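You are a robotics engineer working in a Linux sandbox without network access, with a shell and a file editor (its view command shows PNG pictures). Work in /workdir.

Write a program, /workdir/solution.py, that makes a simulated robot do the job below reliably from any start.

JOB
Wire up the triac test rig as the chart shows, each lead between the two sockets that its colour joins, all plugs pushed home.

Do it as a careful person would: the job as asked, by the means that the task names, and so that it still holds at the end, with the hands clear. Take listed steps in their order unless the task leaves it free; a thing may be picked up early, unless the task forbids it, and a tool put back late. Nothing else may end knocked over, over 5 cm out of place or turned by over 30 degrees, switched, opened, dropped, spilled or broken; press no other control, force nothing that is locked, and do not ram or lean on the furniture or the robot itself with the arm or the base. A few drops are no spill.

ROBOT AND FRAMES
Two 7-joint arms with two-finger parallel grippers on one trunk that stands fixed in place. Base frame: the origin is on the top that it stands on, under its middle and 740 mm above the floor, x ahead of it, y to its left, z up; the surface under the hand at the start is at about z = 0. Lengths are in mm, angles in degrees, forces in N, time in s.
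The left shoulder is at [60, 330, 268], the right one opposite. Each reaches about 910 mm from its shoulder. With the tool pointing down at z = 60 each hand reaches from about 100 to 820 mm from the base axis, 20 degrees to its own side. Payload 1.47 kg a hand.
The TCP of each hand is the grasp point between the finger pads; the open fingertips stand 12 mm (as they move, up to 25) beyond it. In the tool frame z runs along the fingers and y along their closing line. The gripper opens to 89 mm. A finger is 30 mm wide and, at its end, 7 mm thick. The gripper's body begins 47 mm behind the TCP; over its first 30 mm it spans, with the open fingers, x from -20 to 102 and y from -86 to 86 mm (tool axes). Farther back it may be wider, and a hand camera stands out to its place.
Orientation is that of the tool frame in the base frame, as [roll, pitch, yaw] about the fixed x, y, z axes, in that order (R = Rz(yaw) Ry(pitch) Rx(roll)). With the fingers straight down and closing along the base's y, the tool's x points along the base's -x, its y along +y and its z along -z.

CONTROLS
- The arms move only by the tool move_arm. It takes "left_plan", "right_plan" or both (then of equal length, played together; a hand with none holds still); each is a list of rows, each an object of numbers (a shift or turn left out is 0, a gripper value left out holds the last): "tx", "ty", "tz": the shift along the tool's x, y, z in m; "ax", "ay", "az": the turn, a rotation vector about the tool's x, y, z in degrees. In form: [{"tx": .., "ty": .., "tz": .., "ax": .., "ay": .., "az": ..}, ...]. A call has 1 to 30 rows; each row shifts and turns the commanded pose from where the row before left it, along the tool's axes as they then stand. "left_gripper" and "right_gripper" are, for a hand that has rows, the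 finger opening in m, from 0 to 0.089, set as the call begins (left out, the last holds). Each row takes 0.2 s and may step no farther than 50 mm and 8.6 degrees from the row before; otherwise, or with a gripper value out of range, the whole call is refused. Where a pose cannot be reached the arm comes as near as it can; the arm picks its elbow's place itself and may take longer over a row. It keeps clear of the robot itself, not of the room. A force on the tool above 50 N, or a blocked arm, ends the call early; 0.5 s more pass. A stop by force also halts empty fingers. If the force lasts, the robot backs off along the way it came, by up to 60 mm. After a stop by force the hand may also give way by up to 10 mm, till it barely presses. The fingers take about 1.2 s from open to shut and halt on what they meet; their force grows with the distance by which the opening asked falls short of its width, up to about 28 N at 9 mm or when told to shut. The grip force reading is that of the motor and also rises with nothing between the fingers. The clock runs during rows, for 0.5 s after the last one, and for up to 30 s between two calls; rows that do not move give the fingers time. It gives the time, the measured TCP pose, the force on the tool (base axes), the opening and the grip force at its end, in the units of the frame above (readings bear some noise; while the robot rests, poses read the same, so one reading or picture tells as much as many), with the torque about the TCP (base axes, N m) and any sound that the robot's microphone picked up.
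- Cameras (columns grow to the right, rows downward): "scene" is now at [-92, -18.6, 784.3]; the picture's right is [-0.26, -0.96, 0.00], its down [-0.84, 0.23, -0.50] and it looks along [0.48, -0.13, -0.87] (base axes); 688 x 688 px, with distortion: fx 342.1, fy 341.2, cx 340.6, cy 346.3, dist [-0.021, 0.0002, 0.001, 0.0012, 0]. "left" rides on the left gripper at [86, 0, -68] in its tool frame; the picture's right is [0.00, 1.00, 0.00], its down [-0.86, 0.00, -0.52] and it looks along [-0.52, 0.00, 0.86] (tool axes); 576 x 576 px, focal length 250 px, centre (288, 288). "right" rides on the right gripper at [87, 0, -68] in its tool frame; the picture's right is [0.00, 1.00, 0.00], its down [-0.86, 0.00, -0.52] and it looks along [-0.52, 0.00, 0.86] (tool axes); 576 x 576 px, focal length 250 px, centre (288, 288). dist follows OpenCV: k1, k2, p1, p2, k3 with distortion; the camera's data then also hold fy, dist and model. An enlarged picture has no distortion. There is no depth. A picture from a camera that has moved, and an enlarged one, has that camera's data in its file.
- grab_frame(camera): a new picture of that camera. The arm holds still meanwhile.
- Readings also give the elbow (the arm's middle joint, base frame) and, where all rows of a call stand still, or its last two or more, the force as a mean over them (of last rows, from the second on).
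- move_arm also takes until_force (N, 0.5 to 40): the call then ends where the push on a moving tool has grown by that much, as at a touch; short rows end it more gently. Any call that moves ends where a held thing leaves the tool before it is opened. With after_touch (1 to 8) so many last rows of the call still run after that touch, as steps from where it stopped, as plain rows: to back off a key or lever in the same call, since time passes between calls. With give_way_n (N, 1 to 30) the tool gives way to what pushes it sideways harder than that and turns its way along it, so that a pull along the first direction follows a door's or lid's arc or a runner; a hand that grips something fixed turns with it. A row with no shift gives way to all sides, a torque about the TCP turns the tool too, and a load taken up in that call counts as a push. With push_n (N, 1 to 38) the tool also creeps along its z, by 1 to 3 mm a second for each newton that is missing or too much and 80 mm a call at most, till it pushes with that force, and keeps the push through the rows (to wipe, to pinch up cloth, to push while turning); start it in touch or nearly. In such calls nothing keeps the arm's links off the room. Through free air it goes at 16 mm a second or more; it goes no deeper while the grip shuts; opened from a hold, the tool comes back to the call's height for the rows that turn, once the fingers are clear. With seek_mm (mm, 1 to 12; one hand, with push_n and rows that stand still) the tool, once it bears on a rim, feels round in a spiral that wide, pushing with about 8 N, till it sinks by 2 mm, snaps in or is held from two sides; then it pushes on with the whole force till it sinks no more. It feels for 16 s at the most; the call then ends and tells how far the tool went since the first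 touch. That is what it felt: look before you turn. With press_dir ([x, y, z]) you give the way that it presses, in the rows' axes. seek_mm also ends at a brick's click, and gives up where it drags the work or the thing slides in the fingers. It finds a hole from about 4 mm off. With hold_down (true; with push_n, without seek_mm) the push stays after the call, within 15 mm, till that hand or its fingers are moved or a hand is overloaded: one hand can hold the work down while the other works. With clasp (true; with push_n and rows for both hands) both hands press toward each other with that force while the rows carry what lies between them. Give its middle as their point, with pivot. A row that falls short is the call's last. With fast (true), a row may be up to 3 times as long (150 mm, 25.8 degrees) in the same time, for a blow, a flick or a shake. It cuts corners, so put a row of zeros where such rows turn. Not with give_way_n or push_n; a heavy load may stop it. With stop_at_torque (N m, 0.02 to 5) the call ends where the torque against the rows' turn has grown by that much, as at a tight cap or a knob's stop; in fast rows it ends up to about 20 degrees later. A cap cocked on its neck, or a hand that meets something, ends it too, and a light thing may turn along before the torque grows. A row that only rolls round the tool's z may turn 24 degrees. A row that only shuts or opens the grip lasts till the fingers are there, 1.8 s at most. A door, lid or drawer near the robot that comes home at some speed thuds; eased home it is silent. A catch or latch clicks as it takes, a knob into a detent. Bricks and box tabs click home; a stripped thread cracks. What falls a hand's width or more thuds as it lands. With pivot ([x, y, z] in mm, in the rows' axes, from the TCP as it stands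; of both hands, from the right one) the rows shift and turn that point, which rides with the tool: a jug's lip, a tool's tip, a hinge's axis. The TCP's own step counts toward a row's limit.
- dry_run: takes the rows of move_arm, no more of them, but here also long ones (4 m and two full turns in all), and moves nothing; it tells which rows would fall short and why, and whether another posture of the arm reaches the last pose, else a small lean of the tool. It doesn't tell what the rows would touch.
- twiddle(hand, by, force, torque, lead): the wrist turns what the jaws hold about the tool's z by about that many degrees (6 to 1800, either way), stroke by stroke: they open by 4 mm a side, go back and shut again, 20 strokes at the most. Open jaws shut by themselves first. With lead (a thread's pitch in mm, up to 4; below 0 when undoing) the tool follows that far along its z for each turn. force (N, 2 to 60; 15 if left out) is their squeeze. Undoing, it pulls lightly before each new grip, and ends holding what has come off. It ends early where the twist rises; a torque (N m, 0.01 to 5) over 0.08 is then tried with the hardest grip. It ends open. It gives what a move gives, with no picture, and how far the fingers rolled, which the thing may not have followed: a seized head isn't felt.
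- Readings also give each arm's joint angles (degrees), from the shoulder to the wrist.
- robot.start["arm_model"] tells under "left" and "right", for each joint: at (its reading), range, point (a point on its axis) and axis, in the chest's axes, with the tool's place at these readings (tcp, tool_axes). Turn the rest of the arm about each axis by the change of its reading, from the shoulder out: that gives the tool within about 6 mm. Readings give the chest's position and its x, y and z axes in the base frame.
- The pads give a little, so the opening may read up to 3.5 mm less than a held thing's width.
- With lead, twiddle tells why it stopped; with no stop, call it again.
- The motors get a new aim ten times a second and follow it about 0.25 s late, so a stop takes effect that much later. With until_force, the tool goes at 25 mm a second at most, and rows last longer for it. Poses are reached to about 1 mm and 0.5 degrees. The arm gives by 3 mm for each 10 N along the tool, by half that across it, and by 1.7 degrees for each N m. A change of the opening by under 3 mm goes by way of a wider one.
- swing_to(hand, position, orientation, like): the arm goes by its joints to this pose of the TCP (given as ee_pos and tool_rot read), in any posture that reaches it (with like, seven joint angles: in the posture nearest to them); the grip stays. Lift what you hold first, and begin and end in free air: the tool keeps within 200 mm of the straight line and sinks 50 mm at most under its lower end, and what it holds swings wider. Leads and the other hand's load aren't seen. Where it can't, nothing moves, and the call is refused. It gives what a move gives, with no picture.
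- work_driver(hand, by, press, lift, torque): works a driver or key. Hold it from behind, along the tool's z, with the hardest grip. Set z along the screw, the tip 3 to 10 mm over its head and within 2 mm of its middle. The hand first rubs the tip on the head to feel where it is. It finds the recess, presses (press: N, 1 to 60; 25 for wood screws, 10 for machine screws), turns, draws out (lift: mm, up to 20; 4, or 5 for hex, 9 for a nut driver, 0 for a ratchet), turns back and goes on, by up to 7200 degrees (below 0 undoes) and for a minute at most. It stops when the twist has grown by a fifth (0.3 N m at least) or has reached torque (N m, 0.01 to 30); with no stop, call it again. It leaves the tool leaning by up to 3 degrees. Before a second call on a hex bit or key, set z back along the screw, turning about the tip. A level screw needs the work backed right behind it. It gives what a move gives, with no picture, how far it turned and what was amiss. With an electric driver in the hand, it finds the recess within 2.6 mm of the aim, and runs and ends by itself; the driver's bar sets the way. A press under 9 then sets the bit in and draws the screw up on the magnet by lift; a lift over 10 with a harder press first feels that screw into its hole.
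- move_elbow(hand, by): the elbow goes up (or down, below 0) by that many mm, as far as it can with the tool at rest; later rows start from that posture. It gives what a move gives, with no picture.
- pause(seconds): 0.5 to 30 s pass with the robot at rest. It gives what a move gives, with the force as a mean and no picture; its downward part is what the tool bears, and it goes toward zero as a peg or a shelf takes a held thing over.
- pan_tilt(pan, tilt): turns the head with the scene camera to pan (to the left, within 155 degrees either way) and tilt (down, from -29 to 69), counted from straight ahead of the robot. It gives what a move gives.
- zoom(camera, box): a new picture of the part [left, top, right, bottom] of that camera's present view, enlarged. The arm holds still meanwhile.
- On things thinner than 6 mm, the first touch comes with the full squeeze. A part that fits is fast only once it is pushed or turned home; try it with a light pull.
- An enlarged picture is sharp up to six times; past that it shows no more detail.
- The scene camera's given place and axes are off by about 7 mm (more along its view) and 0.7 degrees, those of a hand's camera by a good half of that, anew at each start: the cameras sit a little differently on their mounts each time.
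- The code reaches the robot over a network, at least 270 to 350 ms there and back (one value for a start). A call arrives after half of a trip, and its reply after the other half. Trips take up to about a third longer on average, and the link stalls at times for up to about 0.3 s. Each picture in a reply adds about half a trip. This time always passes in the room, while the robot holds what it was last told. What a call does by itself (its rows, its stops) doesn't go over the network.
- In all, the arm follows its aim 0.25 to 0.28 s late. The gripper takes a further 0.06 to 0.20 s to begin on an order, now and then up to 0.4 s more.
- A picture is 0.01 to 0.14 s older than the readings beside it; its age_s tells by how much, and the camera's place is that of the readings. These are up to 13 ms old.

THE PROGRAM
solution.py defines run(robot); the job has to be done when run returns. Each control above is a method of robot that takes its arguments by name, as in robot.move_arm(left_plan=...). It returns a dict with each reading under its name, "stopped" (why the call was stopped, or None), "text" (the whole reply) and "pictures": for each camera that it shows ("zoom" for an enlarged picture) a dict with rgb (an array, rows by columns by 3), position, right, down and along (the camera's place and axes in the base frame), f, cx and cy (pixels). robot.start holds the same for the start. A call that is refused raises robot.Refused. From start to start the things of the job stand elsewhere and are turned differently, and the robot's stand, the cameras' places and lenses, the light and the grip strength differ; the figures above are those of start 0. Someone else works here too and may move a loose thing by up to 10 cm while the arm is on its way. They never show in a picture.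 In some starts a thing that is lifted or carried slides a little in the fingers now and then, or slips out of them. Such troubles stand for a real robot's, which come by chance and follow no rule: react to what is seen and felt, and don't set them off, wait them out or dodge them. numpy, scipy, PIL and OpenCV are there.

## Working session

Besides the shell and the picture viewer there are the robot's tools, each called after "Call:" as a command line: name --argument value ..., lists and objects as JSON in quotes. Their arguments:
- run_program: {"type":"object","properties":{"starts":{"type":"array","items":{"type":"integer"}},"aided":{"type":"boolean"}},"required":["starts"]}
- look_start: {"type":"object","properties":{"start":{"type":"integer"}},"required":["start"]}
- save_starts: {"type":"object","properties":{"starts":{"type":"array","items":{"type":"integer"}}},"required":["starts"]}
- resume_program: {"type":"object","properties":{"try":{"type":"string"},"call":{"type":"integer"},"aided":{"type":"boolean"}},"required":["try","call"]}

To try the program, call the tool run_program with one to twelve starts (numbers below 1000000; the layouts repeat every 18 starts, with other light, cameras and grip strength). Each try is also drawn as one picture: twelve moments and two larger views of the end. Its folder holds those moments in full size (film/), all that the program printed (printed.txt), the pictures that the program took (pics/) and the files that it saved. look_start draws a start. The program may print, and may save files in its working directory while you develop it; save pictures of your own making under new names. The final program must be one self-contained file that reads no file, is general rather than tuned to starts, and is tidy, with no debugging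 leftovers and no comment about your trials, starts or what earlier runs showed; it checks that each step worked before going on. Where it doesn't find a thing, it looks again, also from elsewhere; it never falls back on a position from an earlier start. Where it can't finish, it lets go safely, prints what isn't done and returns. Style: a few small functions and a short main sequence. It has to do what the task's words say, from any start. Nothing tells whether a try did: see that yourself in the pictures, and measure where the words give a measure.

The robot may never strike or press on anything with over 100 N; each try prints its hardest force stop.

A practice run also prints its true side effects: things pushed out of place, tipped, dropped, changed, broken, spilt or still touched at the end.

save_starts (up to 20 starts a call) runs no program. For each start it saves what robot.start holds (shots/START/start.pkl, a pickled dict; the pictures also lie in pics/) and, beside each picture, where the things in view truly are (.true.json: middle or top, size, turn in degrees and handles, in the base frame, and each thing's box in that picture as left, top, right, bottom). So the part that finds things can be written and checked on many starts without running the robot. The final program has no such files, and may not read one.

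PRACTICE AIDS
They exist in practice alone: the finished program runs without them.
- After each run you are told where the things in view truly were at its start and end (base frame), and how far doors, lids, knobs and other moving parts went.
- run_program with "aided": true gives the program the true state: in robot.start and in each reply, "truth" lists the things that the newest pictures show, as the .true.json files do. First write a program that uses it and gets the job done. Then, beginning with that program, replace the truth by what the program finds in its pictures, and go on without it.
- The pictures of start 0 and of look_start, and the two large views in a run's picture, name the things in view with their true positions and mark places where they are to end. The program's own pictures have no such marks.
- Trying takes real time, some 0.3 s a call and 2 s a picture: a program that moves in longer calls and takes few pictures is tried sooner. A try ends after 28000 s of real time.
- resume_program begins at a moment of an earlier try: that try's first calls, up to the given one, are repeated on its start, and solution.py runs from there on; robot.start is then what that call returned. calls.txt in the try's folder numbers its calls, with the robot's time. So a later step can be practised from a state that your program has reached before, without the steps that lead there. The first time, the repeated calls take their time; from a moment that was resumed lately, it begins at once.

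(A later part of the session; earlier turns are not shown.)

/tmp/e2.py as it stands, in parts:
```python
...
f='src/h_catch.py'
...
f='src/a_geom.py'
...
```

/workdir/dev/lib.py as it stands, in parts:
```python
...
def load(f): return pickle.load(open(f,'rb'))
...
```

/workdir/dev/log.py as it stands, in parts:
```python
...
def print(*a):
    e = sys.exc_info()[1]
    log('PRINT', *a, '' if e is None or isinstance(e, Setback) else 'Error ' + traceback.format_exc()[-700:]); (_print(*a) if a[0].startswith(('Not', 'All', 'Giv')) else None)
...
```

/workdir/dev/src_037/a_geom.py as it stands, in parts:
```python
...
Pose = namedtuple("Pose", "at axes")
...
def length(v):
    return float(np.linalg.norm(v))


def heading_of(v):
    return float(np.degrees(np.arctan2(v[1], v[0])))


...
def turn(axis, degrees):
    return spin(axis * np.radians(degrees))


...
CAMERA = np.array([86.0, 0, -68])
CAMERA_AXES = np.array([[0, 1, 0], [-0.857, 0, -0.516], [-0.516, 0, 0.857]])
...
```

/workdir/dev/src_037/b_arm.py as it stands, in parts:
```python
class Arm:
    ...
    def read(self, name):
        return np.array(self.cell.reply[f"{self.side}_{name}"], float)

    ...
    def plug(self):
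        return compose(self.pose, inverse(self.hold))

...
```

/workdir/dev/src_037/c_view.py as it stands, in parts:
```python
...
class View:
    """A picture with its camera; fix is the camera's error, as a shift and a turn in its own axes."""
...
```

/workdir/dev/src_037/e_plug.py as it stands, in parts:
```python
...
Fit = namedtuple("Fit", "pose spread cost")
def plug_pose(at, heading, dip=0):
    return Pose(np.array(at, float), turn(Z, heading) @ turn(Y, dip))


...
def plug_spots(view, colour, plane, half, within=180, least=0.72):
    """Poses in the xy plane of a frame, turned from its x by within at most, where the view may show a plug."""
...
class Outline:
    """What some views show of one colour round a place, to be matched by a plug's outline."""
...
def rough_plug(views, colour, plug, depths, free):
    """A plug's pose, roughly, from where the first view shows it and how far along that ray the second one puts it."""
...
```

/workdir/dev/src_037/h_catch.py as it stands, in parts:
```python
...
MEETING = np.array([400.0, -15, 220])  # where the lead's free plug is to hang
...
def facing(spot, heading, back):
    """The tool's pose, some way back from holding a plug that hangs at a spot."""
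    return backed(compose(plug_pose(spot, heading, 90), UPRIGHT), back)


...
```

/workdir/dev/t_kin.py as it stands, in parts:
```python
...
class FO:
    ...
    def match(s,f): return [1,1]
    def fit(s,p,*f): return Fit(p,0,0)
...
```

Call:
run_program --starts '[200,201,202,203,204,205,206,207,208,211,212,217]'

```text
start 200: the program ran to its end; ended at 1374 s after 623 calls; force stops 0; side effects: none; picture: runs/037_start200/film.png
truly, at the start (base frame, mm): black lead middle [271.0, 172.0, 3.0]; black plug middle [195.0, 177.0, 6.0], turned -115.0 degrees; black plug middle [179.0, 143.0, 6.0], turned -115.0 degrees; blue lead middle [399.0, 116.0, 3.0]; blue plug middle [314.0, 167.0, 6.0], turned -110.0 degrees; blue plug middle [301.0, 131.0, 6.0], turned -110.0 degrees; green lead middle [278.0, 39.0, 42.0]; green plug middle [198.0, 60.0, 6.0], turned -86.0 degrees; green plug middle [201.0, 22.0, 6.0], turned -86.0 degrees; red lead middle [463.0, -273.0, 3.0]; red plug middle [389.0, -268.0, 6.0], turned -70.0 degrees; red plug middle [403.0, -304.0, 6.0], turned -70.0 degrees; yellow lead middle [305.0, -356.0, 3.0]; yellow plug middle [207.0, -342.0, 6.0], turned -87.0 degrees; yellow plug middle [209.0, -380.0, 6.0], turned -87.0 degrees; purple lead middle [362.0, -457.0, 3.0]
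truly, at the end (base frame, mm): black lead middle [326.0, -62.0, 98.0]; black plug middle [323.0, -147.0, 58.0], turned 9.0 degrees; black plug middle [401.0, 3.0, 58.0], turned 169.0 degrees; blue lead middle [280.0, -21.0, 72.0]; blue plug middle [324.0, -71.0, 58.0], turned 10.0 degrees; blue plug middle [326.0, 5.0, 58.0], turned 167.0 degrees; green lead middle [371.0, -57.0, 111.0]; green plug middle [323.0, -109.0, 58.0], turned 99.0 degrees; green plug middle [325.0, -33.0, 58.0], turned 79.0 degrees; red lead middle [440.0, -91.0, 77.0]; red plug middle [400.0, -35.0, 58.0], turned 110.0 degrees; red plug middle [398.0, -149.0, 58.0], turned -22.0 degrees; yellow lead middle [452.0, -134.0, 105.0]; yellow plug middle [399.0, -73.0, 58.0], turned -81.0 degrees; yellow plug middle [397.0, -187.0, 58.0], turned -110.0 degrees; purple lead middle [323.0, -117.0, 117.0]
The red lead: no plug is seen hanging.
The red lead: the plug does not sit square in the fingers.
The yellow lead: the plug does not sit square in the fingers.
All leads are plugged in.

start 201: the program ran to its end; ended at 2114 s after 973 calls; force stops 0; side effects: none; picture: runs/037_start201/film.png
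truly, at the start (base frame, mm): black lead middle [268.0, 275.0, 3.0]; black plug middle [169.0, 254.0, 6.0], turned -62.0 degrees; black plug middle [187.0, 220.0, 6.0], turned -62.0 degrees; blue lead middle [305.0, 162.0, 3.0]; blue plug middle [207.0, 181.0, 6.0], turned -90.0 degrees; blue plug middle [207.0, 143.0, 6.0], turned -90.0 degrees; green lead middle [214.0, 28.0, 3.0]; green plug middle [164.0, 9.0, 6.0], turned -119.0 degrees; green plug middle [146.0, -25.0, 6.0], turned -119.0 degrees; red lead middle [461.0, -290.0, 3.0]; red plug middle [364.0, -269.0, 6.0], turned -91.0 degrees; red plug middle [363.0, -307.0, 6.0], turned -91.0 degrees; yellow lead middle [381.0, -333.0, 3.0]; yellow plug middle [279.0, -328.0, 6.0], turned -74.0 degrees; yellow plug middle [289.0, -364.0, 6.0], turned -74.0 degrees; purple lead middle [307.0, -435.0, 3.0]
truly, at the end (base frame, mm): black lead middle [281.0, -69.0, 104.0]; black plug middle [295.0, -161.0, 58.0], turned 18.0 degrees; black plug middle [349.0, -1.0, 58.0], turned 176.0 degrees; blue lead middle [226.0, -55.0, 100.0]; blue plug middle [285.0, -86.0, 58.0], turned 18.0 degrees; blue plug middle [274.0, -11.0, 58.0], turned 176.0 degrees; green lead middle [320.0, 27.0, 47.0]; green plug middle [409.0, 65.0, 6.0], turned -21.0 degrees; green plug middle [229.0, 51.0, 8.0], turned 1.0 degrees; red lead middle [413.0, -88.0, 84.0]; red plug middle [354.0, -38.0, 58.0], turned -83.0 degrees; red plug middle [369.0, -151.0, 58.0], turned -3.0 degrees; yellow lead middle [414.0, -124.0, 81.0]; yellow plug middle [359.0, -76.0, 58.0], turned -161.0 degrees; yellow plug middle [374.0, -189.0, 58.0], turned -3.0 degrees; purple lead middle [290.0, -131.0, 118.0]
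The red lead: no plug is seen hanging.
The red lead: the plug is not seen to hang still.
The green lead: the plug hangs turned out of the hand's reach.
The green lead: the plug hangs turned out of the hand's reach.
The green lead: the plug hangs turned out of the hand's reach.
The green lead: the plug hangs turned out of the hand's reach.
The green lead: the plug hangs turned out of the hand's reach.
The green lead: the plug hangs turned out of the hand's reach.
The green lead: the plug hangs turned out of the hand's reach.
The green lead: the plug hangs turned out of the hand's reach.
The green lead: the plug hangs turned out of the hand's reach.
The green lead: the plug hangs turned out of the hand's reach.
The green lead: the plug hangs turned out of the hand's reach.
The green lead: the plug hangs turned out of the hand's reach.
The green lead: the plug hangs turned out of the hand's reach.
The green lead: the plug hangs turned out of the hand's reach.
The green lead: the plug hangs turned out of the hand's reach.
The green lead: the plug hangs turned out of the hand's reach.
The green lead: the plug hangs turned out of the hand's reach.
The green lead: the plug hangs turned out of the hand's reach.
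The green lead: the plug hangs turned out of the hand's reach.
The green lead: the plug hangs turned out of the hand's reach.
The green lead: the plug hangs turned out of the hand's reach.
The green lead: the plug hangs turned out of the hand's reach.
The green lead: the plug hangs turned out of the hand's reach.
The green lead: the plug hangs turned out of the hand's reach.
The green lead: the plug hangs turned out of the hand's reach.
The green lead: the plug hangs turned out of the hand's reach.
The green lead: the plug hangs turned out of the hand's reach.
The green lead: the plug hangs turned out of the hand's reach.
Not done: the green lead.

start 202: the program ran to its end; ended at 1270 s after 557 calls; force stops 0; side effects: none; picture: runs/037_start202/film.png
truly, at the start (base frame, mm): black lead middle [346.0, 174.0, 3.0]; black plug middle [246.0, 178.0, 6.0], turned -82.0 degrees; black plug middle [252.0, 140.0, 6.0], turned -82.0 degrees; blue lead middle [261.0, 12.0, 3.0]; blue plug middle [163.0, -2.0, 6.0], turned -72.0 degrees; blue plug middle [175.0, -38.0, 6.0], turned -72.0 degrees; green lead middle [351.0, 0.0, 4.0]; green plug middle [253.0, 17.0, 6.0], turned -88.0 degrees; green plug middle [253.0, -25.0, 6.0], turned -87.0 degrees; red lead middle [280.0, -263.0, 38.0]; red plug middle [195.0, -262.0, 6.0], turned -83.0 degrees; red plug middle [199.0, -299.0, 6.0], turned -83.0 degrees; yellow lead middle [348.0, -367.0, 4.0]; yellow plug middle [254.0, -399.0, 6.0], turned -61.0 degrees; yellow plug middle [272.0, -432.0, 6.0], turned -60.0 degrees; purple lead middle [273.0, -423.0, 3.0]
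truly, at the end (base frame, mm): black lead middle [375.0, -157.0, 111.0]; black plug middle [364.0, -249.0, 58.0], turned 3.0 degrees; black plug middle [458.0, -107.0, 58.0], turned 162.0 degrees; blue lead middle [337.0, -114.0, 70.0]; blue plug middle [373.0, -173.0, 58.0], turned 4.0 degrees; blue plug middle [383.0, -98.0, 58.0], turned 162.0 degrees; green lead middle [327.0, -161.0, 108.0]; green plug middle [368.0, -211.0, 58.0], turned 3.0 degrees; green plug middle [378.0, -135.0, 58.0], turned 162.0 degrees; red lead middle [404.0, -190.0, 96.0]; red plug middle [453.0, -145.0, 58.0], turned -78.0 degrees; red plug middle [438.0, -258.0, 58.0], turned -117.0 degrees; yellow lead middle [495.0, -246.0, 107.0]; yellow plug middle [448.0, -183.0, 58.0], turned -87.0 degrees; yellow plug middle [433.0, -296.0, 58.0], turned -108.0 degrees; purple lead middle [368.0, -219.0, 118.0]
The red lead: stopped in row 10 (right hand): the held thing left the tool; the commanded pose is now the measured one.
The yellow lead: the plug does not sit square in the fingers.
All leads are plugged in.

start 203: the program ran to its end; ended at 1587 s after 683 calls; force stops 0; side effects: none; picture: runs/037_start203/film.png
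truly, at the start (base frame, mm): black lead middle [385.0, 132.0, 3.0]; black plug middle [310.0, 197.0, 6.0], turned -120.0 degrees; black plug middle [291.0, 164.0, 6.0], turned -120.0 degrees; blue lead middle [256.0, -16.0, 3.0]; blue plug middle [164.0, 16.0, 6.0], turned -104.0 degrees; blue plug middle [155.0, -21.0, 6.0], turned -104.0 degrees; green lead middle [467.0, 71.0, 3.0]; green plug middle [371.0, 44.0, 6.0], turned -63.0 degrees; green plug middle [388.0, 10.0, 6.0], turned -63.0 degrees; red lead middle [261.0, -190.0, 3.0]; red plug middle [167.0, -222.0, 6.0], turned -60.0 degrees; red plug middle [186.0, -255.0, 6.0], turned -60.0 degrees; yellow lead middle [296.0, -379.0, 3.0]; yellow plug middle [196.0, -377.0, 6.0], turned -80.0 degrees; yellow plug middle [203.0, -415.0, 6.0], turned -80.0 degrees; purple lead middle [318.0, -495.0, 3.0]
truly, at the end (base frame, mm): black lead middle [338.0, -121.0, 110.0]; black plug middle [343.0, -213.0, 58.0], turned 12.0 degrees; black plug middle [411.0, -58.0, 58.0], turned 172.0 degrees; blue lead middle [297.0, -93.0, 71.0]; blue plug middle [340.0, -137.0, 58.0], turned 23.0 degrees; blue plug middle [336.0, -62.0, 58.0], turned -118.0 degrees; green lead middle [288.0, -132.0, 109.0]; green plug middle [341.0, -175.0, 58.0], turned 13.0 degrees; green plug middle [338.0, -100.0, 58.0], turned 172.0 degrees; red lead middle [466.0, -133.0, 74.0]; red plug middle [413.0, -96.0, 58.0], turned -77.0 degrees; red plug middle [418.0, -210.0, 58.0], turned 2.0 degrees; yellow lead middle [469.0, -186.0, 106.0]; yellow plug middle [415.0, -134.0, 58.0], turned -78.0 degrees; yellow plug middle [420.0, -248.0, 58.0], turned -8.0 degrees; purple lead middle [341.0, -184.0, 118.0]
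The red lead: the lead is caught or has slipped.
The red lead: a plug does not go home.
The blue lead: the plug is not seen to hang still.
All leads are plugged in.

start 204: the program ran to its end; ended at 1181 s after 531 calls; force stops 0; side effects: none; picture: runs/037_start204/film.png
truly, at the start (base frame, mm): black lead middle [274.0, 138.0, 6.0]; black plug middle [199.0, 205.0, 6.0], turned -117.0 degrees; black plug middle [182.0, 171.0, 6.0], turned -117.0 degrees; blue lead middle [414.0, 196.0, 3.0]; blue plug middle [314.0, 192.0, 6.0], turned -77.0 degrees; blue plug middle [323.0, 155.0, 6.0], turned -77.0 degrees; green lead middle [266.0, 64.0, 3.0]; green plug middle [167.0, 61.0, 6.0], turned -77.0 degrees; green plug middle [175.0, 24.0, 6.0], turned -77.0 degrees; red lead middle [307.0, -231.0, 3.0]; yellow lead middle [277.0, -304.0, 3.0]; purple lead middle [375.0, -370.0, 3.0]; purple plug middle [279.0, -398.0, 6.0], turned -63.0 degrees; purple plug middle [296.0, -431.0, 6.0], turned -63.0 degrees; wiring chart middle [635.0, -203.0, 133.0], turned -94.0 degrees; triac test rig middle [381.0, -106.0, 30.0], turned -95.0 degrees
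truly, at the end (base frame, mm): black lead middle [342.0, -68.0, 107.0]; black plug middle [337.0, -160.0, 58.0], turned 6.0 degrees; black plug middle [424.0, -14.0, 58.0], turned 165.0 degrees; blue lead middle [304.0, -30.0, 70.0]; blue plug middle [343.0, -84.0, 58.0], turned 7.0 degrees; blue plug middle [349.0, -8.0, 58.0], turned 165.0 degrees; green lead middle [290.0, -78.0, 104.0]; green plug middle [340.0, -122.0, 58.0], turned 6.0 degrees; green plug middle [346.0, -46.0, 58.0], turned 165.0 degrees; red lead middle [452.0, -106.0, 69.0]; red plug middle [421.0, -52.0, 58.0], turned -84.0 degrees; red plug middle [412.0, -166.0, 58.0], turned 74.0 degrees; yellow lead middle [465.0, -147.0, 107.0]; yellow plug middle [418.0, -90.0, 58.0], turned -84.0 degrees; yellow plug middle [409.0, -204.0, 58.0], turned -15.0 degrees; purple lead middle [339.0, -131.0, 119.0]
All leads are plugged in.

start 205: the program ran to its end; ended at 1264 s after 549 calls; force stops 0; side effects: none; picture: runs/037_start205/film.png
truly, at the start (base frame, mm): black lead middle [282.0, 277.0, 3.0]; black plug middle [182.0, 258.0, 6.0], turned -55.0 degrees; black plug middle [203.0, 226.0, 6.0], turned -55.0 degrees; blue lead middle [305.0, 143.0, 3.0]; blue plug middle [209.0, 166.0, 6.0], turned -93.0 degrees; blue plug middle [207.0, 128.0, 6.0], turned -93.0 degrees; green lead middle [282.0, 18.0, 3.0]; green plug middle [199.0, 34.0, 6.0], turned -115.0 degrees; green plug middle [184.0, -1.0, 6.0], turned -115.0 degrees; red lead middle [342.0, -249.0, 3.0]; red plug middle [240.0, -251.0, 6.0], turned -66.0 degrees; red plug middle [255.0, -286.0, 6.0], turned -66.0 degrees; yellow lead middle [279.0, -349.0, 3.0]; yellow plug middle [184.0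, -320.0, 6.0], turned -96.0 degrees; yellow plug middle [180.0, -358.0, 6.0], turned -96.0 degrees; purple lead middle [381.0, -413.0, 3.0]
truly, at the end (base frame, mm): black lead middle [356.0, -71.0, 112.0]; black plug middle [361.0, -165.0, 58.0], turned 14.0 degrees; black plug middle [426.0, -8.0, 58.0], turned 173.0 degrees; blue lead middle [309.0, -43.0, 70.0]; blue plug middle [356.0, -89.0, 58.0], turned 15.0 degrees; blue plug middle [351.0, -13.0, 58.0], turned 173.0 degrees; green lead middle [310.0, -104.0, 116.0]; green plug middle [358.0, -127.0, 58.0], turned 14.0 degrees; green plug middle [353.0, -51.0, 58.0], turned 173.0 degrees; red lead middle [481.0, -96.0, 86.0]; red plug middle [428.0, -46.0, 58.0], turned -168.0 degrees; red plug middle [436.0, -160.0, 58.0], turned -8.0 degrees; yellow lead middle [488.0, -139.0, 109.0]; yellow plug middle [431.0, -84.0, 58.0], turned -79.0 degrees; yellow plug middle [438.0, -198.0, 58.0], turned -97.0 degrees; purple lead middle [358.0, -135.0, 118.0]
All leads are plugged in.

start 206: the program ran to its end; ended at 1457 s after 612 calls; force stops 0; side effects: none; picture: runs/037_start206/film.png
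truly, at the start (base frame, mm): black lead middle [294.0, 268.0, 3.0]; black plug middle [195.0, 266.0, 6.0], turned -78.0 degrees; black plug middle [202.0, 229.0, 6.0], turned -78.0 degrees; blue lead middle [269.0, 143.0, 3.0]; blue plug middle [171.0, 157.0, 6.0], turned -87.0 degrees; blue plug middle [172.0, 119.0, 6.0], turned -87.0 degrees; green lead middle [262.0, 68.0, 3.0]; green plug middle [173.0, 22.0, 6.0], turned -52.0 degrees; green plug middle [197.0, -8.0, 6.0], turned -52.0 degrees; red lead middle [247.0, -249.0, 3.0]; red plug middle [183.0, -173.0, 6.0], turned -129.0 degrees; red plug middle [159.0, -203.0, 6.0], turned -129.0 degrees; yellow lead middle [394.0, -370.0, 3.0]; yellow plug middle [304.0, -325.0, 6.0], turned -102.0 degrees; yellow plug middle [295.0, -362.0, 6.0], turned -106.0 degrees; purple lead middle [323.0, -366.0, 4.0]
truly, at the end (base frame, mm): black lead middle [320.0, -64.0, 107.0]; black plug middle [315.0, -156.0, 58.0], turned 5.0 degrees; black plug middle [400.0, -10.0, 58.0], turned 165.0 degrees; blue lead middle [279.0, -32.0, 69.0]; blue plug middle [320.0, -80.0, 58.0], turned 7.0 degrees; blue plug middle [326.0, -4.0, 58.0], turned 166.0 degrees; green lead middle [267.0, -74.0, 105.0]; green plug middle [317.0, -118.0, 58.0], turned 7.0 degrees; green plug middle [323.0, -42.0, 59.0], turned 165.0 degrees; red lead middle [439.0, -104.0, 72.0]; red plug middle [398.0, -48.0, 58.0], turned -173.0 degrees; red plug middle [389.0, -161.0, 58.0], turned -15.0 degrees; yellow lead middle [345.0, -142.0, 115.0]; yellow plug middle [387.0, -199.0, 58.0], turned -13.0 degrees; yellow plug middle [395.0, -85.0, 58.0], turned -174.0 degrees; purple lead middle [316.0, -125.0, 113.0]
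The yellow lead: the fingers met something on their way to the plug.
The yellow lead: the fingers met something on their way to the plug.
All leads are plugged in.

start 207: the program ran to its end; ended at 1303 s after 591 calls; force stops 0; side effects: none; picture: runs/037_start207/film.png
truly, at the start (base frame, mm): black lead middle [293.0, 120.0, 3.0]; black plug middle [198.0, 152.0, 6.0], turned -98.0 degrees; black plug middle [193.0, 114.0, 6.0], turned -98.0 degrees; blue lead middle [195.0, -17.0, 3.0]; blue plug middle [97.0, -35.0, 6.0], turned -69.0 degrees; blue plug middle [111.0, -70.0, 6.0], turned -69.0 degrees; green lead middle [376.0, -12.0, 3.0]; green plug middle [277.0, -5.0, 6.0], turned -83.0 degrees; green plug middle [281.0, -42.0, 6.0], turned -83.0 degrees; red lead middle [255.0, -385.0, 7.0]; red plug middle [175.0, -328.0, 6.0], turned -116.0 degrees; red plug middle [158.0, -362.0, 6.0], turned -116.0 degrees; yellow lead middle [335.0, -414.0, 3.0]; yellow plug middle [235.0, -414.0, 6.0], turned -79.0 degrees; yellow plug middle [243.0, -451.0, 6.0], turned -79.0 degrees; purple lead middle [196.0, -492.0, 3.0]
truly, at the end (base frame, mm): black lead middle [321.0, -152.0, 98.0]; black plug middle [324.0, -245.0, 58.0], turned 10.0 degrees; black plug middle [397.0, -92.0, 58.0], turned 170.0 degrees; blue lead middle [276.0, -123.0, 72.0]; blue plug middle [323.0, -169.0, 58.0], turned 11.0 degrees; blue plug middle [322.0, -93.0, 58.0], turned 169.0 degrees; green lead middle [371.0, -157.0, 126.0]; green plug middle [323.0, -131.0, 58.0], turned -100.0 degrees; green plug middle [323.0, -207.0, 58.0], turned -80.0 degrees; red lead middle [451.0, -193.0, 84.0]; red plug middle [398.0, -130.0, 58.0],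 turned -79.0 degrees; red plug middle [399.0, -244.0, 59.0], turned -109.0 degrees; yellow lead middle [450.0, -222.0, 109.0]; yellow plug middle [398.0, -168.0, 58.0], turned -79.0 degrees; yellow plug middle [399.0, -282.0, 58.0], turned -11.0 degrees; purple lead middle [325.0, -211.0, 114.0]
The red lead: the plug does not sit square in the fingers.
The purple lead: no plug is seen hanging.
All leads are plugged in.

start 208: the program ran to its end; ended at 1278 s after 556 calls; force stops 0; side effects: none; picture: runs/037_start208/film.png
truly, at the start (base frame, mm): black lead middle [391.0, 208.0, 3.0]; black plug middle [314.0, 270.0, 6.0], turned -120.0 degrees; black plug middle [295.0, 237.0, 6.0], turned -120.0 degrees; blue lead middle [511.0, 141.0, 3.0]; blue plug middle [421.0, 162.0, 6.0], turned -107.0 degrees; blue plug middle [410.0, 126.0, 6.0], turned -107.0 degrees; green lead middle [348.0, 108.0, 3.0]; green plug middle [247.0, 121.0, 6.0], turned -75.0 degrees; green plug middle [257.0, 85.0, 6.0], turned -75.0 degrees; red lead middle [442.0, -258.0, 3.0]; red plug middle [343.0, -269.0, 6.0], turned -72.0 degrees; red plug middle [355.0, -305.0, 6.0], turned -72.0 degrees; yellow lead middle [296.0, -360.0, 3.0]; yellow plug middle [228.0, -289.0, 6.0], turned -129.0 degrees; yellow plug middle [204.0, -319.0, 6.0], turned -129.0 degrees; purple lead middle [432.0, -460.0, 3.0]
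truly, at the end (base frame, mm): black lead middle [302.0, -58.0, 109.0]; black plug middle [300.0, -150.0, 58.0], turned 9.0 degrees; black plug middle [380.0, -1.0, 58.0], turned 168.0 degrees; blue lead middle [260.0, -35.0, 69.0]; blue plug middle [303.0, -74.0, 58.0], turned 9.0 degrees; blue plug middle [305.0, 2.0, 58.0], turned 168.0 degrees; green lead middle [252.0, -63.0, 106.0]; green plug middle [302.0, -112.0, 58.0], turned 9.0 degrees; green plug middle [304.0, -36.0, 58.0], turned 168.0 degrees; red lead middle [430.0, -103.0, 92.0]; red plug middle [379.0, -39.0, 58.0], turned -82.0 degrees; red plug middle [375.0, -153.0, 58.0], turned -101.0 degrees; yellow lead middle [427.0, -130.0, 95.0]; yellow plug middle [378.0, -77.0, 58.0], turned -171.0 degrees; yellow plug middle [374.0, -191.0, 58.0], turned -13.0 degrees; purple lead middle [301.0, -131.0, 126.0]
All leads are plugged in.

start 211: the program ran to its end; ended at 1995 s after 923 calls; force stops 0; side effects: none; picture: runs/037_start211/film.png
truly, at the start (base frame, mm): black lead middle [461.0, 194.0, 3.0]; black plug middle [373.0, 240.0, 6.0], turned -107.0 degrees; black plug middle [362.0, 203.0, 6.0], turned -107.0 degrees; blue lead middle [392.0, 158.0, 3.0]; blue plug middle [291.0, 171.0, 6.0], turned -74.0 degrees; blue plug middle [302.0, 134.0, 6.0], turned -74.0 degrees; green lead middle [287.0, 48.0, 3.0]; green plug middle [191.0, 62.0, 6.0], turned -92.0 degrees; green plug middle [189.0, 24.0, 6.0], turned -92.0 degrees; red lead middle [261.0, -223.0, 3.0]; red plug middle [162.0, -208.0, 6.0], turned -64.0 degrees; red plug middle [179.0, -242.0, 6.0], turned -64.0 degrees; yellow lead middle [324.0, -293.0, 3.0]; yellow plug middle [226.0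, -305.0, 6.0], turned -72.0 degrees; yellow plug middle [237.0, -341.0, 6.0], turned -72.0 degrees; purple lead middle [450.0, -455.0, 3.0]
truly, at the end (base frame, mm): black lead middle [310.0, -56.0, 98.0]; black plug middle [317.0, -149.0, 58.0], turned 13.0 degrees; black plug middle [385.0, 6.0, 58.0], turned 172.0 degrees; blue lead middle [266.0, -24.0, 76.0]; blue plug middle [314.0, -73.0, 58.0], turned 15.0 degrees; blue plug middle [310.0, 3.0, 58.0], turned 172.0 degrees; green lead middle [262.0, -74.0, 92.0]; green plug middle [316.0, -111.0, 58.0], turned 14.0 degrees; green plug middle [312.0, -35.0, 58.0], turned 172.0 degrees; red lead middle [400.0, -93.0, 139.0]; red plug middle [387.0, -32.0, 58.0], turned -167.0 degrees; red plug middle [392.0, -146.0, 58.0], turned -97.0 degrees; yellow lead middle [440.0, -125.0, 76.0]; yellow plug middle [389.0, -70.0, 58.0], turned -76.0 degrees; yellow plug middle [394.0, -184.0, 58.0], turned -8.0 degrees; purple lead middle [315.0, -127.0, 123.0]
The red lead: the plug hangs turned out of the hand's reach.
The red lead: the plug hangs turned out of the hand's reach.
The red lead: the plug hangs turned out of the hand's reach.
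The red lead: the plug hangs turned out of the hand's reach.
The red lead: the plug hangs turned out of the hand's reach.
The red lead: the plug hangs turned out of the hand's reach.
The red lead: the plug hangs turned out of the hand's reach.
The red lead: the plug hangs turned out of the hand's reach.
The red lead: the plug hangs turned out of the hand's reach.
The red lead: the plug hangs turned out of the hand's reach.
The red lead: the plug hangs turned out of the hand's reach.
The red lead: the plug hangs turned out of the hand's reach.
The red lead: the plug hangs turned out of the hand's reach.
The red lead: the plug hangs turned out of the hand's reach.
All leads are plugged in.

start 212: the program ran to its end; ended at 1248 s after 558 calls; force stops 0; side effects: none; picture: runs/037_start212/film.png
truly, at the start (base frame, mm): black lead middle [284.0, 173.0, 3.0]; black plug middle [196.0, 221.0, 6.0], turned -108.0 degrees; black plug middle [185.0, 185.0, 6.0], turned -108.0 degrees; blue lead middle [225.0, 101.0, 3.0]; blue plug middle [139.0, 58.0, 6.0], turned -60.0 degrees; blue plug middle [158.0, 25.0, 6.0], turned -60.0 degrees; green lead middle [358.0, 74.0, 3.0]; green plug middle [261.0, 92.0, 6.0], turned -90.0 degrees; green plug middle [261.0, 54.0, 6.0], turned -90.0 degrees; red lead middle [434.0, -298.0, 3.0]; red plug middle [343.0, -258.0, 6.0], turned -103.0 degrees; red plug middle [335.0, -295.0, 6.0], turned -103.0 degrees; yellow lead middle [298.0, -356.0, 3.0]; yellow plug middle [199.0, -339.0, 6.0], turned -89.0 degrees; yellow plug middle [200.0, -377.0, 6.0], turned -89.0 degrees; purple lead middle [309.0, -448.0, 3.0]
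truly, at the end (base frame, mm): black lead middle [364.0, -55.0, 106.0]; black plug middle [362.0, -147.0, 58.0], turned 7.0 degrees; black plug middle [443.0, 2.0, 58.0], turned 168.0 degrees; blue lead middle [322.0, -27.0, 70.0]; blue plug middle [365.0, -71.0, 58.0], turned 9.0 degrees; blue plug middle [368.0, 5.0, 58.0], turned 168.0 degrees; green lead middle [311.0, -66.0, 101.0]; green plug middle [363.0, -109.0, 58.0], turned 9.0 degrees; green plug middle [366.0, -33.0, 58.0], turned 167.0 degrees; red lead middle [484.0, -93.0, 73.0]; red plug middle [441.0, -36.0, 58.0], turned -172.0 degrees; red plug middle [437.0, -150.0, 58.0], turned -11.0 degrees; yellow lead middle [491.0, -131.0, 94.0]; yellow plug middle [440.0, -74.0, 58.0], turned -92.0 degrees; yellow plug middle [435.0, -188.0, 58.0], turned -33.0 degrees; purple lead middle [362.0, -118.0, 118.0]
The yellow lead: the plug does not sit square in the fingers.
All leads are plugged in.

start 217: the program ran to its end; ended at 1321 s after 597 calls; force stops 0; side effects: none; picture: runs/037_start217/film.png
truly, at the start (base frame, mm): black lead middle [358.0, 200.0, 3.0]; black plug middle [270.0, 246.0, 6.0], turned -106.0 degrees; black plug middle [259.0, 209.0, 6.0], turned -106.0 degrees; blue lead middle [455.0, 103.0, 3.0]; blue plug middle [359.0, 115.0, 6.0], turned -86.0 degrees; blue plug middle [362.0, 77.0, 6.0], turned -86.0 degrees; green lead middle [244.0, -112.0, 3.0]; green plug middle [174.0, -42.0, 6.0], turned -124.0 degrees; green plug middle [152.0, -74.0, 6.0], turned -124.0 degrees; red lead middle [357.0, -234.0, 3.0]; red plug middle [260.0, -254.0, 6.0], turned -67.0 degrees; red plug middle [274.0, -289.0, 6.0], turned -67.0 degrees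; yellow lead middle [253.0, -310.0, 3.0]; yellow plug middle [153.0, -292.0, 6.0], turned -69.0 degrees; purple lead middle [363.0, -372.0, 3.0]; purple plug middle [265.0, -391.0, 6.0], turned -69.0 degrees
truly, at the end (base frame, mm): black lead middle [324.0, -62.0, 114.0]; black plug middle [319.0, -153.0, 58.0], turned 8.0 degrees; black plug middle [401.0, -5.0, 58.0], turned 167.0 degrees; blue lead middle [272.0, -31.0, 84.0]; blue plug middle [322.0, -77.0, 58.0], turned 9.0 degrees; blue plug middle [326.0, -1.0, 58.0], turned 167.0 degrees; green lead middle [271.0, -91.0, 111.0]; green plug middle [321.0, -115.0, 58.0], turned 98.0 degrees; green plug middle [324.0, -39.0, 58.0], turned 167.0 degrees; red lead middle [443.0, -87.0, 79.0]; red plug middle [399.0, -43.0, 58.0], turned -82.0 degrees; red plug middle [394.0, -157.0, 58.0], turned -14.0 degrees; yellow lead middle [440.0, -140.0, 95.0]; yellow plug middle [397.0, -80.0, 58.0], turned 167.0 degrees; yellow plug middle [393.0, -195.0, 58.0], turned -13.0 degrees; purple lead middle [322.0, -125.0, 122.0]
The yellow lead: the plug hangs turned out of the hand's reach.
All leads are plugged in.
```

```bash
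cd /workdir; cat > dev/q.py <<'E'
import sys,cv2,glob,numpy as np
run,cols,size=sys.argv[1],int(sys.argv[2]),int(sys.argv[3]); fs=sorted(glob.glob(f'/workdir/runs/{run}/pics/*_zoom.png'),key=lambda f:int(f.split('/')[-1].split('_')[0]))
ims=[]
for k in eval('list(%s)'%sys.argv[4]):
    if k>=len(fs): break
    im=cv2.resize(cv2.imread(fs[k]),(size,size),interpolation=cv2.INTER_AREA); cv2.putText(im,'%d:%s'%(k,fs[k].split('/')[-1][:-9]),(3,15),0,.5,(0,0,255),2); ims.append(im)
while len(ims)%cols: ims.append(ims[0]*0)
cv2.imwrite('/tmp/a.png',np.vstack([np.hstack(ims[i:i+cols]) for i in range(0,len(ims),cols)])); print(len(fs))
E
python dev/q.py 037_start201 7 260 "range(78,113)"; head -3 runs/037_start201/calls.txt; cat runs/037_start201/pics/005_zoom.json 2>/dev/null | head -c 600; ls runs/037_start201 runs/037_start201/film
```

```text
200
1 2.0 s move_arm
2 3.6 s swing_to
3 6.2 s swing_to
{"position": [-93.2, -8.5, 781.3], "right": [-0.1263, -0.992, 0.0], "down": [-0.8813, 0.1122, -0.459], "along": [0.4554, -0.058, -0.8884], "f": 703.7, "cx": 337.0, "cy": 468.0, "age_s": 0.046}runs/037_start201:
calls.txt
film
film.png
pics
printed.txt
solution.py

runs/037_start201/film:
00_0s.png
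01_47s.png
02_97s.png
03_182s.png
04_300s.png
05_466s.png
06_761s.png
07_939s.png
08_1162s.png
09_1432s.png
10_1766s.png
11_2114s.png
```

View /tmp/a.png

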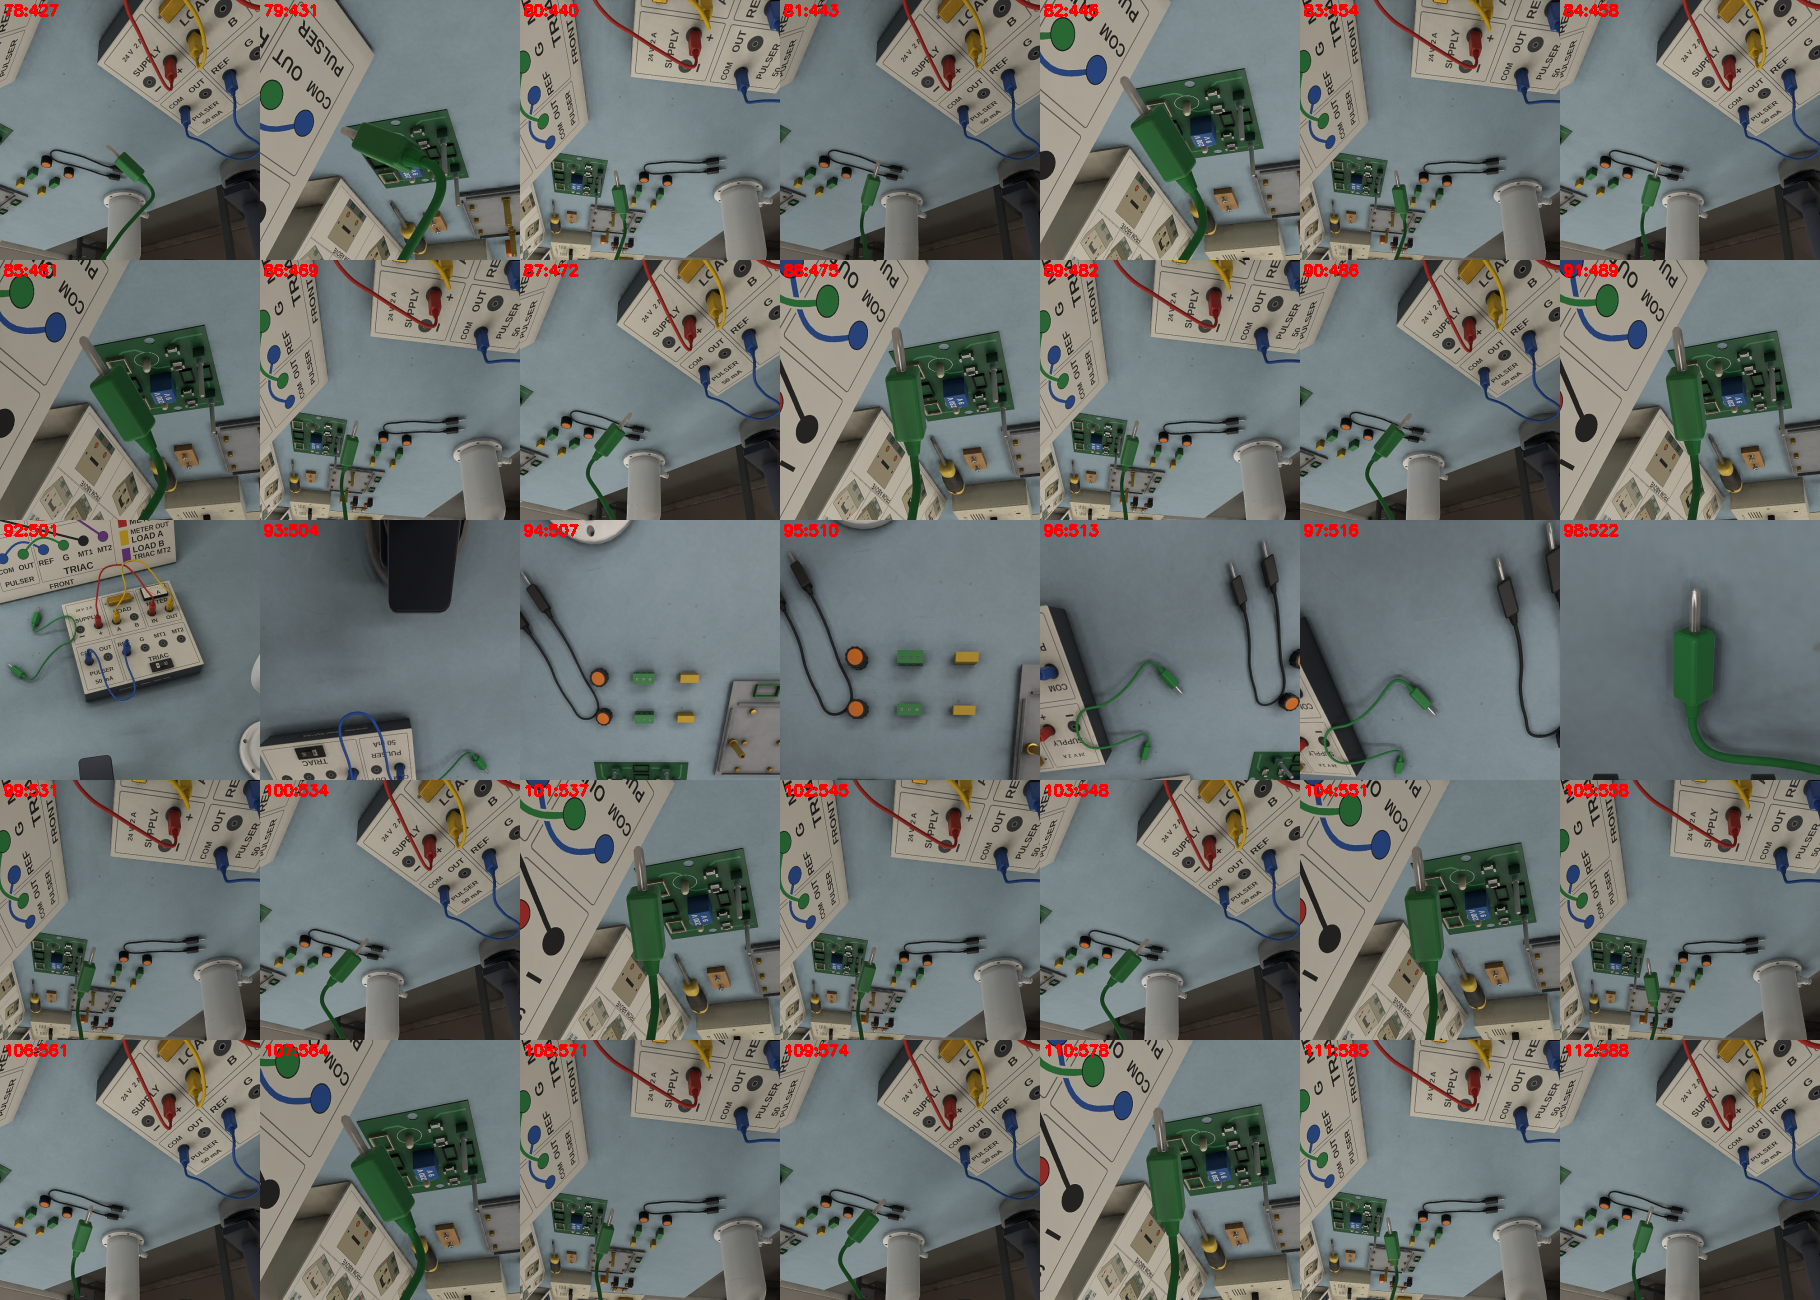

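View /workdir/runs/037_start201/film.png

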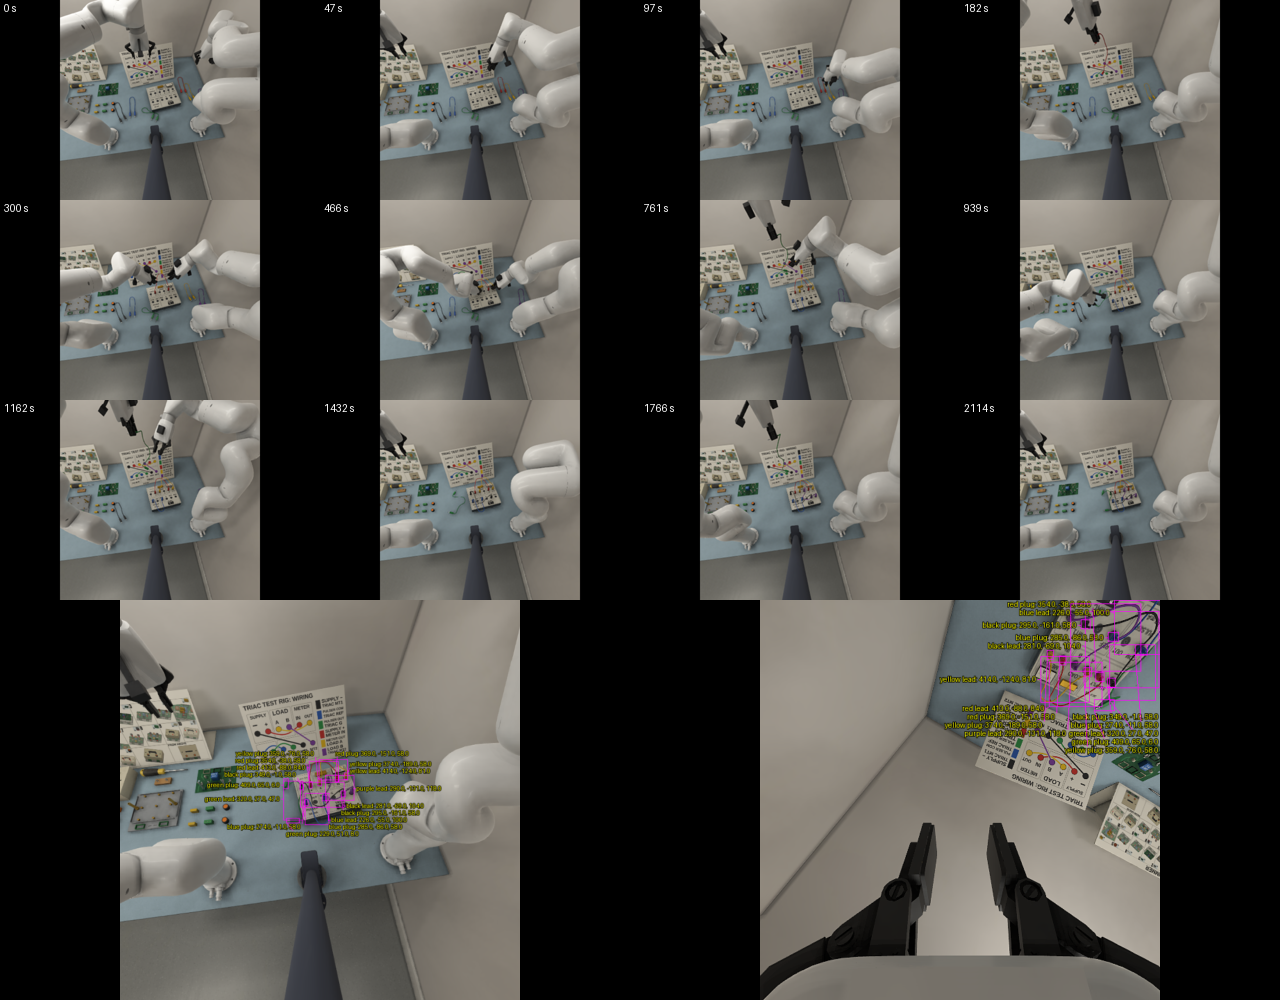

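```bash
cd /workdir; cat dev/t_kin.py | head -50; cat > dev/t_rec.py <<'E'
exec(open('/workdir/dev/lib.py').read())
import json
def zooms(run): return sorted(glob.glob(f'/workdir/runs/{run}/pics/*_zoom.png'),key=lambda f:int(f.split('/')[-1].split('_')[0]))
def zview(f,white=None,rgb=True):
    p=json.load(open(f[:-3]+'json')); p['position']=np.array(p['position'])
    if rgb: p['rgb']=cv2.imread(f)[...,::-1].copy()
    return View(p,white=white)
if __name__=='__main__':
    run,colour=sys.argv[1:3]; fs=zooms(run); n=0
    for k in range(len(fs)-2):
        v=zview(fs[k],rgb=False)
        for out in (75,285):
            g=facing(MEETING,out,160)
            if length(v.at-(g.at+g.axes@CAMERA))<45 and v.axes[:,2]@(CAMERA_AXES[2]@g.axes.T)>.99:
                vs=[zview(f) for f in fs[k:k+3]]; im=vs[0].picture['rgb'].reshape(-1,3).astype(float); w=np.median(im[(im[:,0]>im[:,2])&(im[:,2]>.8*im[:,0])&(im[:,0]>100)],0)
                for u in vs: u.white=w
                spot=MEETING+v.at-(g.at+g.axes@CAMERA); views=vs[:2]
                hints = plug_spots(views[0], colour, plug_pose(spot, out, 90), 100, 72, 0.45)[:6]
                plugs = [rough_plug(views, colour, hint, range(-90, 90, 3), "xyzdh") for hint in hints]
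                merits = [(min(Outline(views, colour, plug).match(Fit(plug, 0, 0))) - length(plug.at - spot) / 400, plug) for plug in plugs if (np.abs(plug.at - spot) < [110, 110, 75]).all()]
                merit, p = max(merits, key=first_item,default=(0,None))
                if merit<.4: continue
                for _ in range(2): p=Outline(vs,colour,p).fit(p,'xyzdh',1.0).pose
                o=Outline(vs,colour,p,5); f=min([o.fit(Pose(p.at,p.axes@turn(X,r)),'xyzrdh') for r in (0,30,-30)],key=lambda f:f.cost); p=f.pose
                print(k,fs[k].split('/')[-1],'catcher',out,p.at.round(),'tilt %.0f pin-az rel catcher %.0f roll %.0f'%(np.degrees(np.arccos(-p.axes[2,0])),(heading_of(p.axes[:,0])-out+180)%360-180,np.degrees(np.arctan2(p.axes[2,1],p.axes[2,2]))%90),np.round(o.match(f),2).tolist(),flush=True); n+=1
        if n>=int(sys.argv[3]): break
E
(python dev/t_rec.py 037_start201 green 13 > /tmp/r1.txt 2>&1 &) ; python dev/t_rec.py 037_start211 red 13; sleep 3; cat /tmp/r1.txt
```

```text
# kinematic dry run of the whole job with a fake robot:  t_kin.py "[0,3]" seed [v]   env M=meeting  X=1 also tests mend/lay_down
exec(open('/workdir/dev/t_plan0.py').read().split("if __name__")[0])
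import os
rng=np.random.default_rng(int(sys.argv[2]) if len(sys.argv)>2 else 0)
def setq(c,arm,q):
    p=arm.links(q)[1]; s=arm.side
    c.reply={**c.reply,s+'_joint angles':q,s+'_ee_pos':p.at,s+'_tool_rot':Rotation.from_matrix(p.axes).as_euler('xyz',True)}
STAT={}
def call(c,name,**k):
    c.reply={**c.reply,'stopped':None,'text':'snap'}; c.latched+=k.get('push_n')==22
    if name=='swing_to': setq(c,getattr(c,k['hand']),np.array(k['like'])); STAT['t']+=3
    if name=='move_arm':
        n=max(len(k.get(a.side+'_plan',[])) for a in c.arms); STAT['t']+=.2*n+.9
        for i in range(n):
            for a in c.arms:
                rows=k.get(a.side+'_plan')
                if not rows or not rows[i]: continue
                r=list(rows[i].values()); g=compose(a.pose,Pose(np.array(r[:3])*1000,spin(np.radians(r[3:])))); q=a.solve(a.joints,g,12)
                assert length(r[:3])<.05 and length(r[3:])<8.6
                if q is None or (q<LOW-3).any() or (q>HIGH+3).any(): print('   !! short',STAT['step'],a.side,a.joints.round()); raise Setback('short')
                setq(c,a,q); a.cell.reply[a.side+'_ee_pos']=g.at
                if i%3==0:
                    rm=a.room([q],20)
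                    if rm<-4 and STAT.get('said')!=STAT['step']: STAT['said']=STAT['step']; print('   !! room %.0f'%rm,STAT['step'],a.side,a.pose.at.round(),q.round())
            ends=[a.plug for a in c.arms if a.hold]
            if len(ends)==2:
                d=length(ends[0].at-45*ends[0].axes[:,0]-ends[1].at+45*ends[1].axes[:,0]); STAT['d'][STAT['step']]=max(STAT['d'].get(STAT['step'],0),round(d))
        for a in c.arms:
            if a.side+'_gripper' in k: g=k[a.side+'_gripper']*1000; c.reply[a.side+'_opening']=max(g,12); c.reply[a.side+'_gripper_force']=28*(g==0)
    return c.reply
Cell.call=call
class NV: pass
Arm.snap=lambda *a: NV()
track_rig=lambda c: False
def take(arm,colour,pick):
    if 'A' in os.environ: arm.about=int(os.environ['A'])*arm.mirror[1]
    g=compose(pick.plug,pick.hold); arm.move(g); arm.hold,arm.ready=pick.hold,False; arm.grip(0)
    z=pick.hold.axes; print('  ',colour,arm.side[0],pick.plug.at[:2].round(),'lean %.0f'%np.degrees(np.arcsin(z[0,2])),'flip'*int(z[0,0]<0),'shift %.0f'%(pick.hold.at+25.5*z[:,2])[0],'open %.0f'%pick.opening,end=' ')
HP=[None]; TILT=float(os.environ.get('TILT',12)); KEEP=[None]
def plug_spots_(*a):
    if KEEP[0] is not None: KEEP[0]=None; return [HP[0]]
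    c=STAT['c']; at=a[2].at+rng.normal(0,[16,16,8]); p=plug_pose(at,rng.uniform(0,360),90); HP[0]=Pose(at,spin(np.radians(rng.normal(0,TILT,3)))@p.axes); return [HP[0]]
def wrap(n):
    f=globals()[n]
    def g(*a,**k): STAT['step']=n; return f(*a,**k)
    globals()[n]=g
for n in('catch','hand_over','plug_in','pick_up','unplug','press_again','lay_down','views_of_rig'): wrap(n)
_pc=plan_catch
def plan_catch(c,arm,plug,angles):
    a,s=_pc(c,arm,plug,angles)
18 081_zoom.png catcher 75 [393.  -9. 218.] tilt 24 pin-az rel catcher 130 roll 90 [0.95, 0.84, 0.93]
21 092_zoom.png catcher 75 [393.  -9. 218.] tilt 25 pin-az rel catcher 131 roll 0 [0.95, 0.84, 0.93]
26 119_zoom.png catcher 285 [389.   2. 234.] tilt 31 pin-az rel catcher 56 roll 57 [0.9, 0.94, 0.93]
29 131_zoom.png catcher 285 [395.  -9. 225.] tilt 30 pin-az rel catcher 115 roll 64 [0.96, 0.8, 0.92]
32 147_zoom.png catcher 285 [383.  -5. 231.] tilt 31 pin-az rel catcher 84 roll 58 [0.86, 0.84, 0.95]
35 159_zoom.png catcher 285 [393. -12. 226.] tilt 29 pin-az rel catcher 116 roll 66 [0.95, 0.78, 0.89]
38 175_zoom.png catcher 285 [383.  -5. 231.] tilt 31 pin-az rel catcher 84 roll 58 [0.86, 0.84, 0.96]
41 187_zoom.png catcher 285 [394. -12. 226.] tilt 29 pin-az rel catcher 116 roll 65 [0.95, 0.79, 0.9]
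44 202_zoom.png catcher 285 [386.   5. 231.] tilt 30 pin-az rel catcher 55 roll 57 [0.91, 0.94, 0.94]
47 215_zoom.png catcher 285 [397.  -8. 225.] tilt 30 pin-az rel catcher 116 roll 65 [0.95, 0.82, 0.91]
50 230_zoom.png catcher 285 [384.  -4. 231.] tilt 31 pin-az rel catcher 85 roll 57 [0.88, 0.83, 0.96]
53 242_zoom.png catcher 285 [393. -12. 226.] tilt 30 pin-az rel catcher 116 roll 65 [0.96, 0.79, 0.89]
56 257_zoom.png catcher 285 [387.   5. 231.] tilt 30 pin-az rel catcher 56 roll 57 [0.91, 0.94, 0.92]
68 384_zoom.png catcher 285 [434.   3. 244.] tilt 52 pin-az rel catcher -23 roll 81 [0.84, 0.97, 0.68]
71 398_zoom.png catcher 285 [422.  16. 244.] tilt 53 pin-az rel catcher 7 roll 85 [0.94, 0.87, 0.79]
74 413_zoom.png catcher 285 [406.  26. 244.] tilt 52 pin-az rel catcher 38 roll 8 [0.9, 0.85, 0.84]
77 424_zoom.png catcher 285 [396. -12. 219.] tilt 53 pin-az rel catcher 97 roll 58 [0.93, 0.95, 0.61]
80 440_zoom.png catcher 285 [420.  17. 244.] tilt 53 pin-az rel catcher 7 roll 84 [0.94, 0.87, 0.76]
83 454_zoom.png catcher 285 [420.  17. 244.] tilt 52 pin-az rel catcher 7 roll 84 [0.94, 0.87, 0.78]
86 469_zoom.png catcher 285 [433.   3. 244.] tilt 52 pin-az rel catcher -24 roll 79 [0.84, 0.97, 0.68]
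89 482_zoom.png catcher 285 [433.   4. 243.] tilt 51 pin-az rel catcher -24 roll 77 [0.85, 0.97, 0.69]
99 531_zoom.png catcher 285 [436.   4. 251.] tilt 52 pin-az rel catcher -25 roll 82 [0.85, 0.97, 0.71]
```

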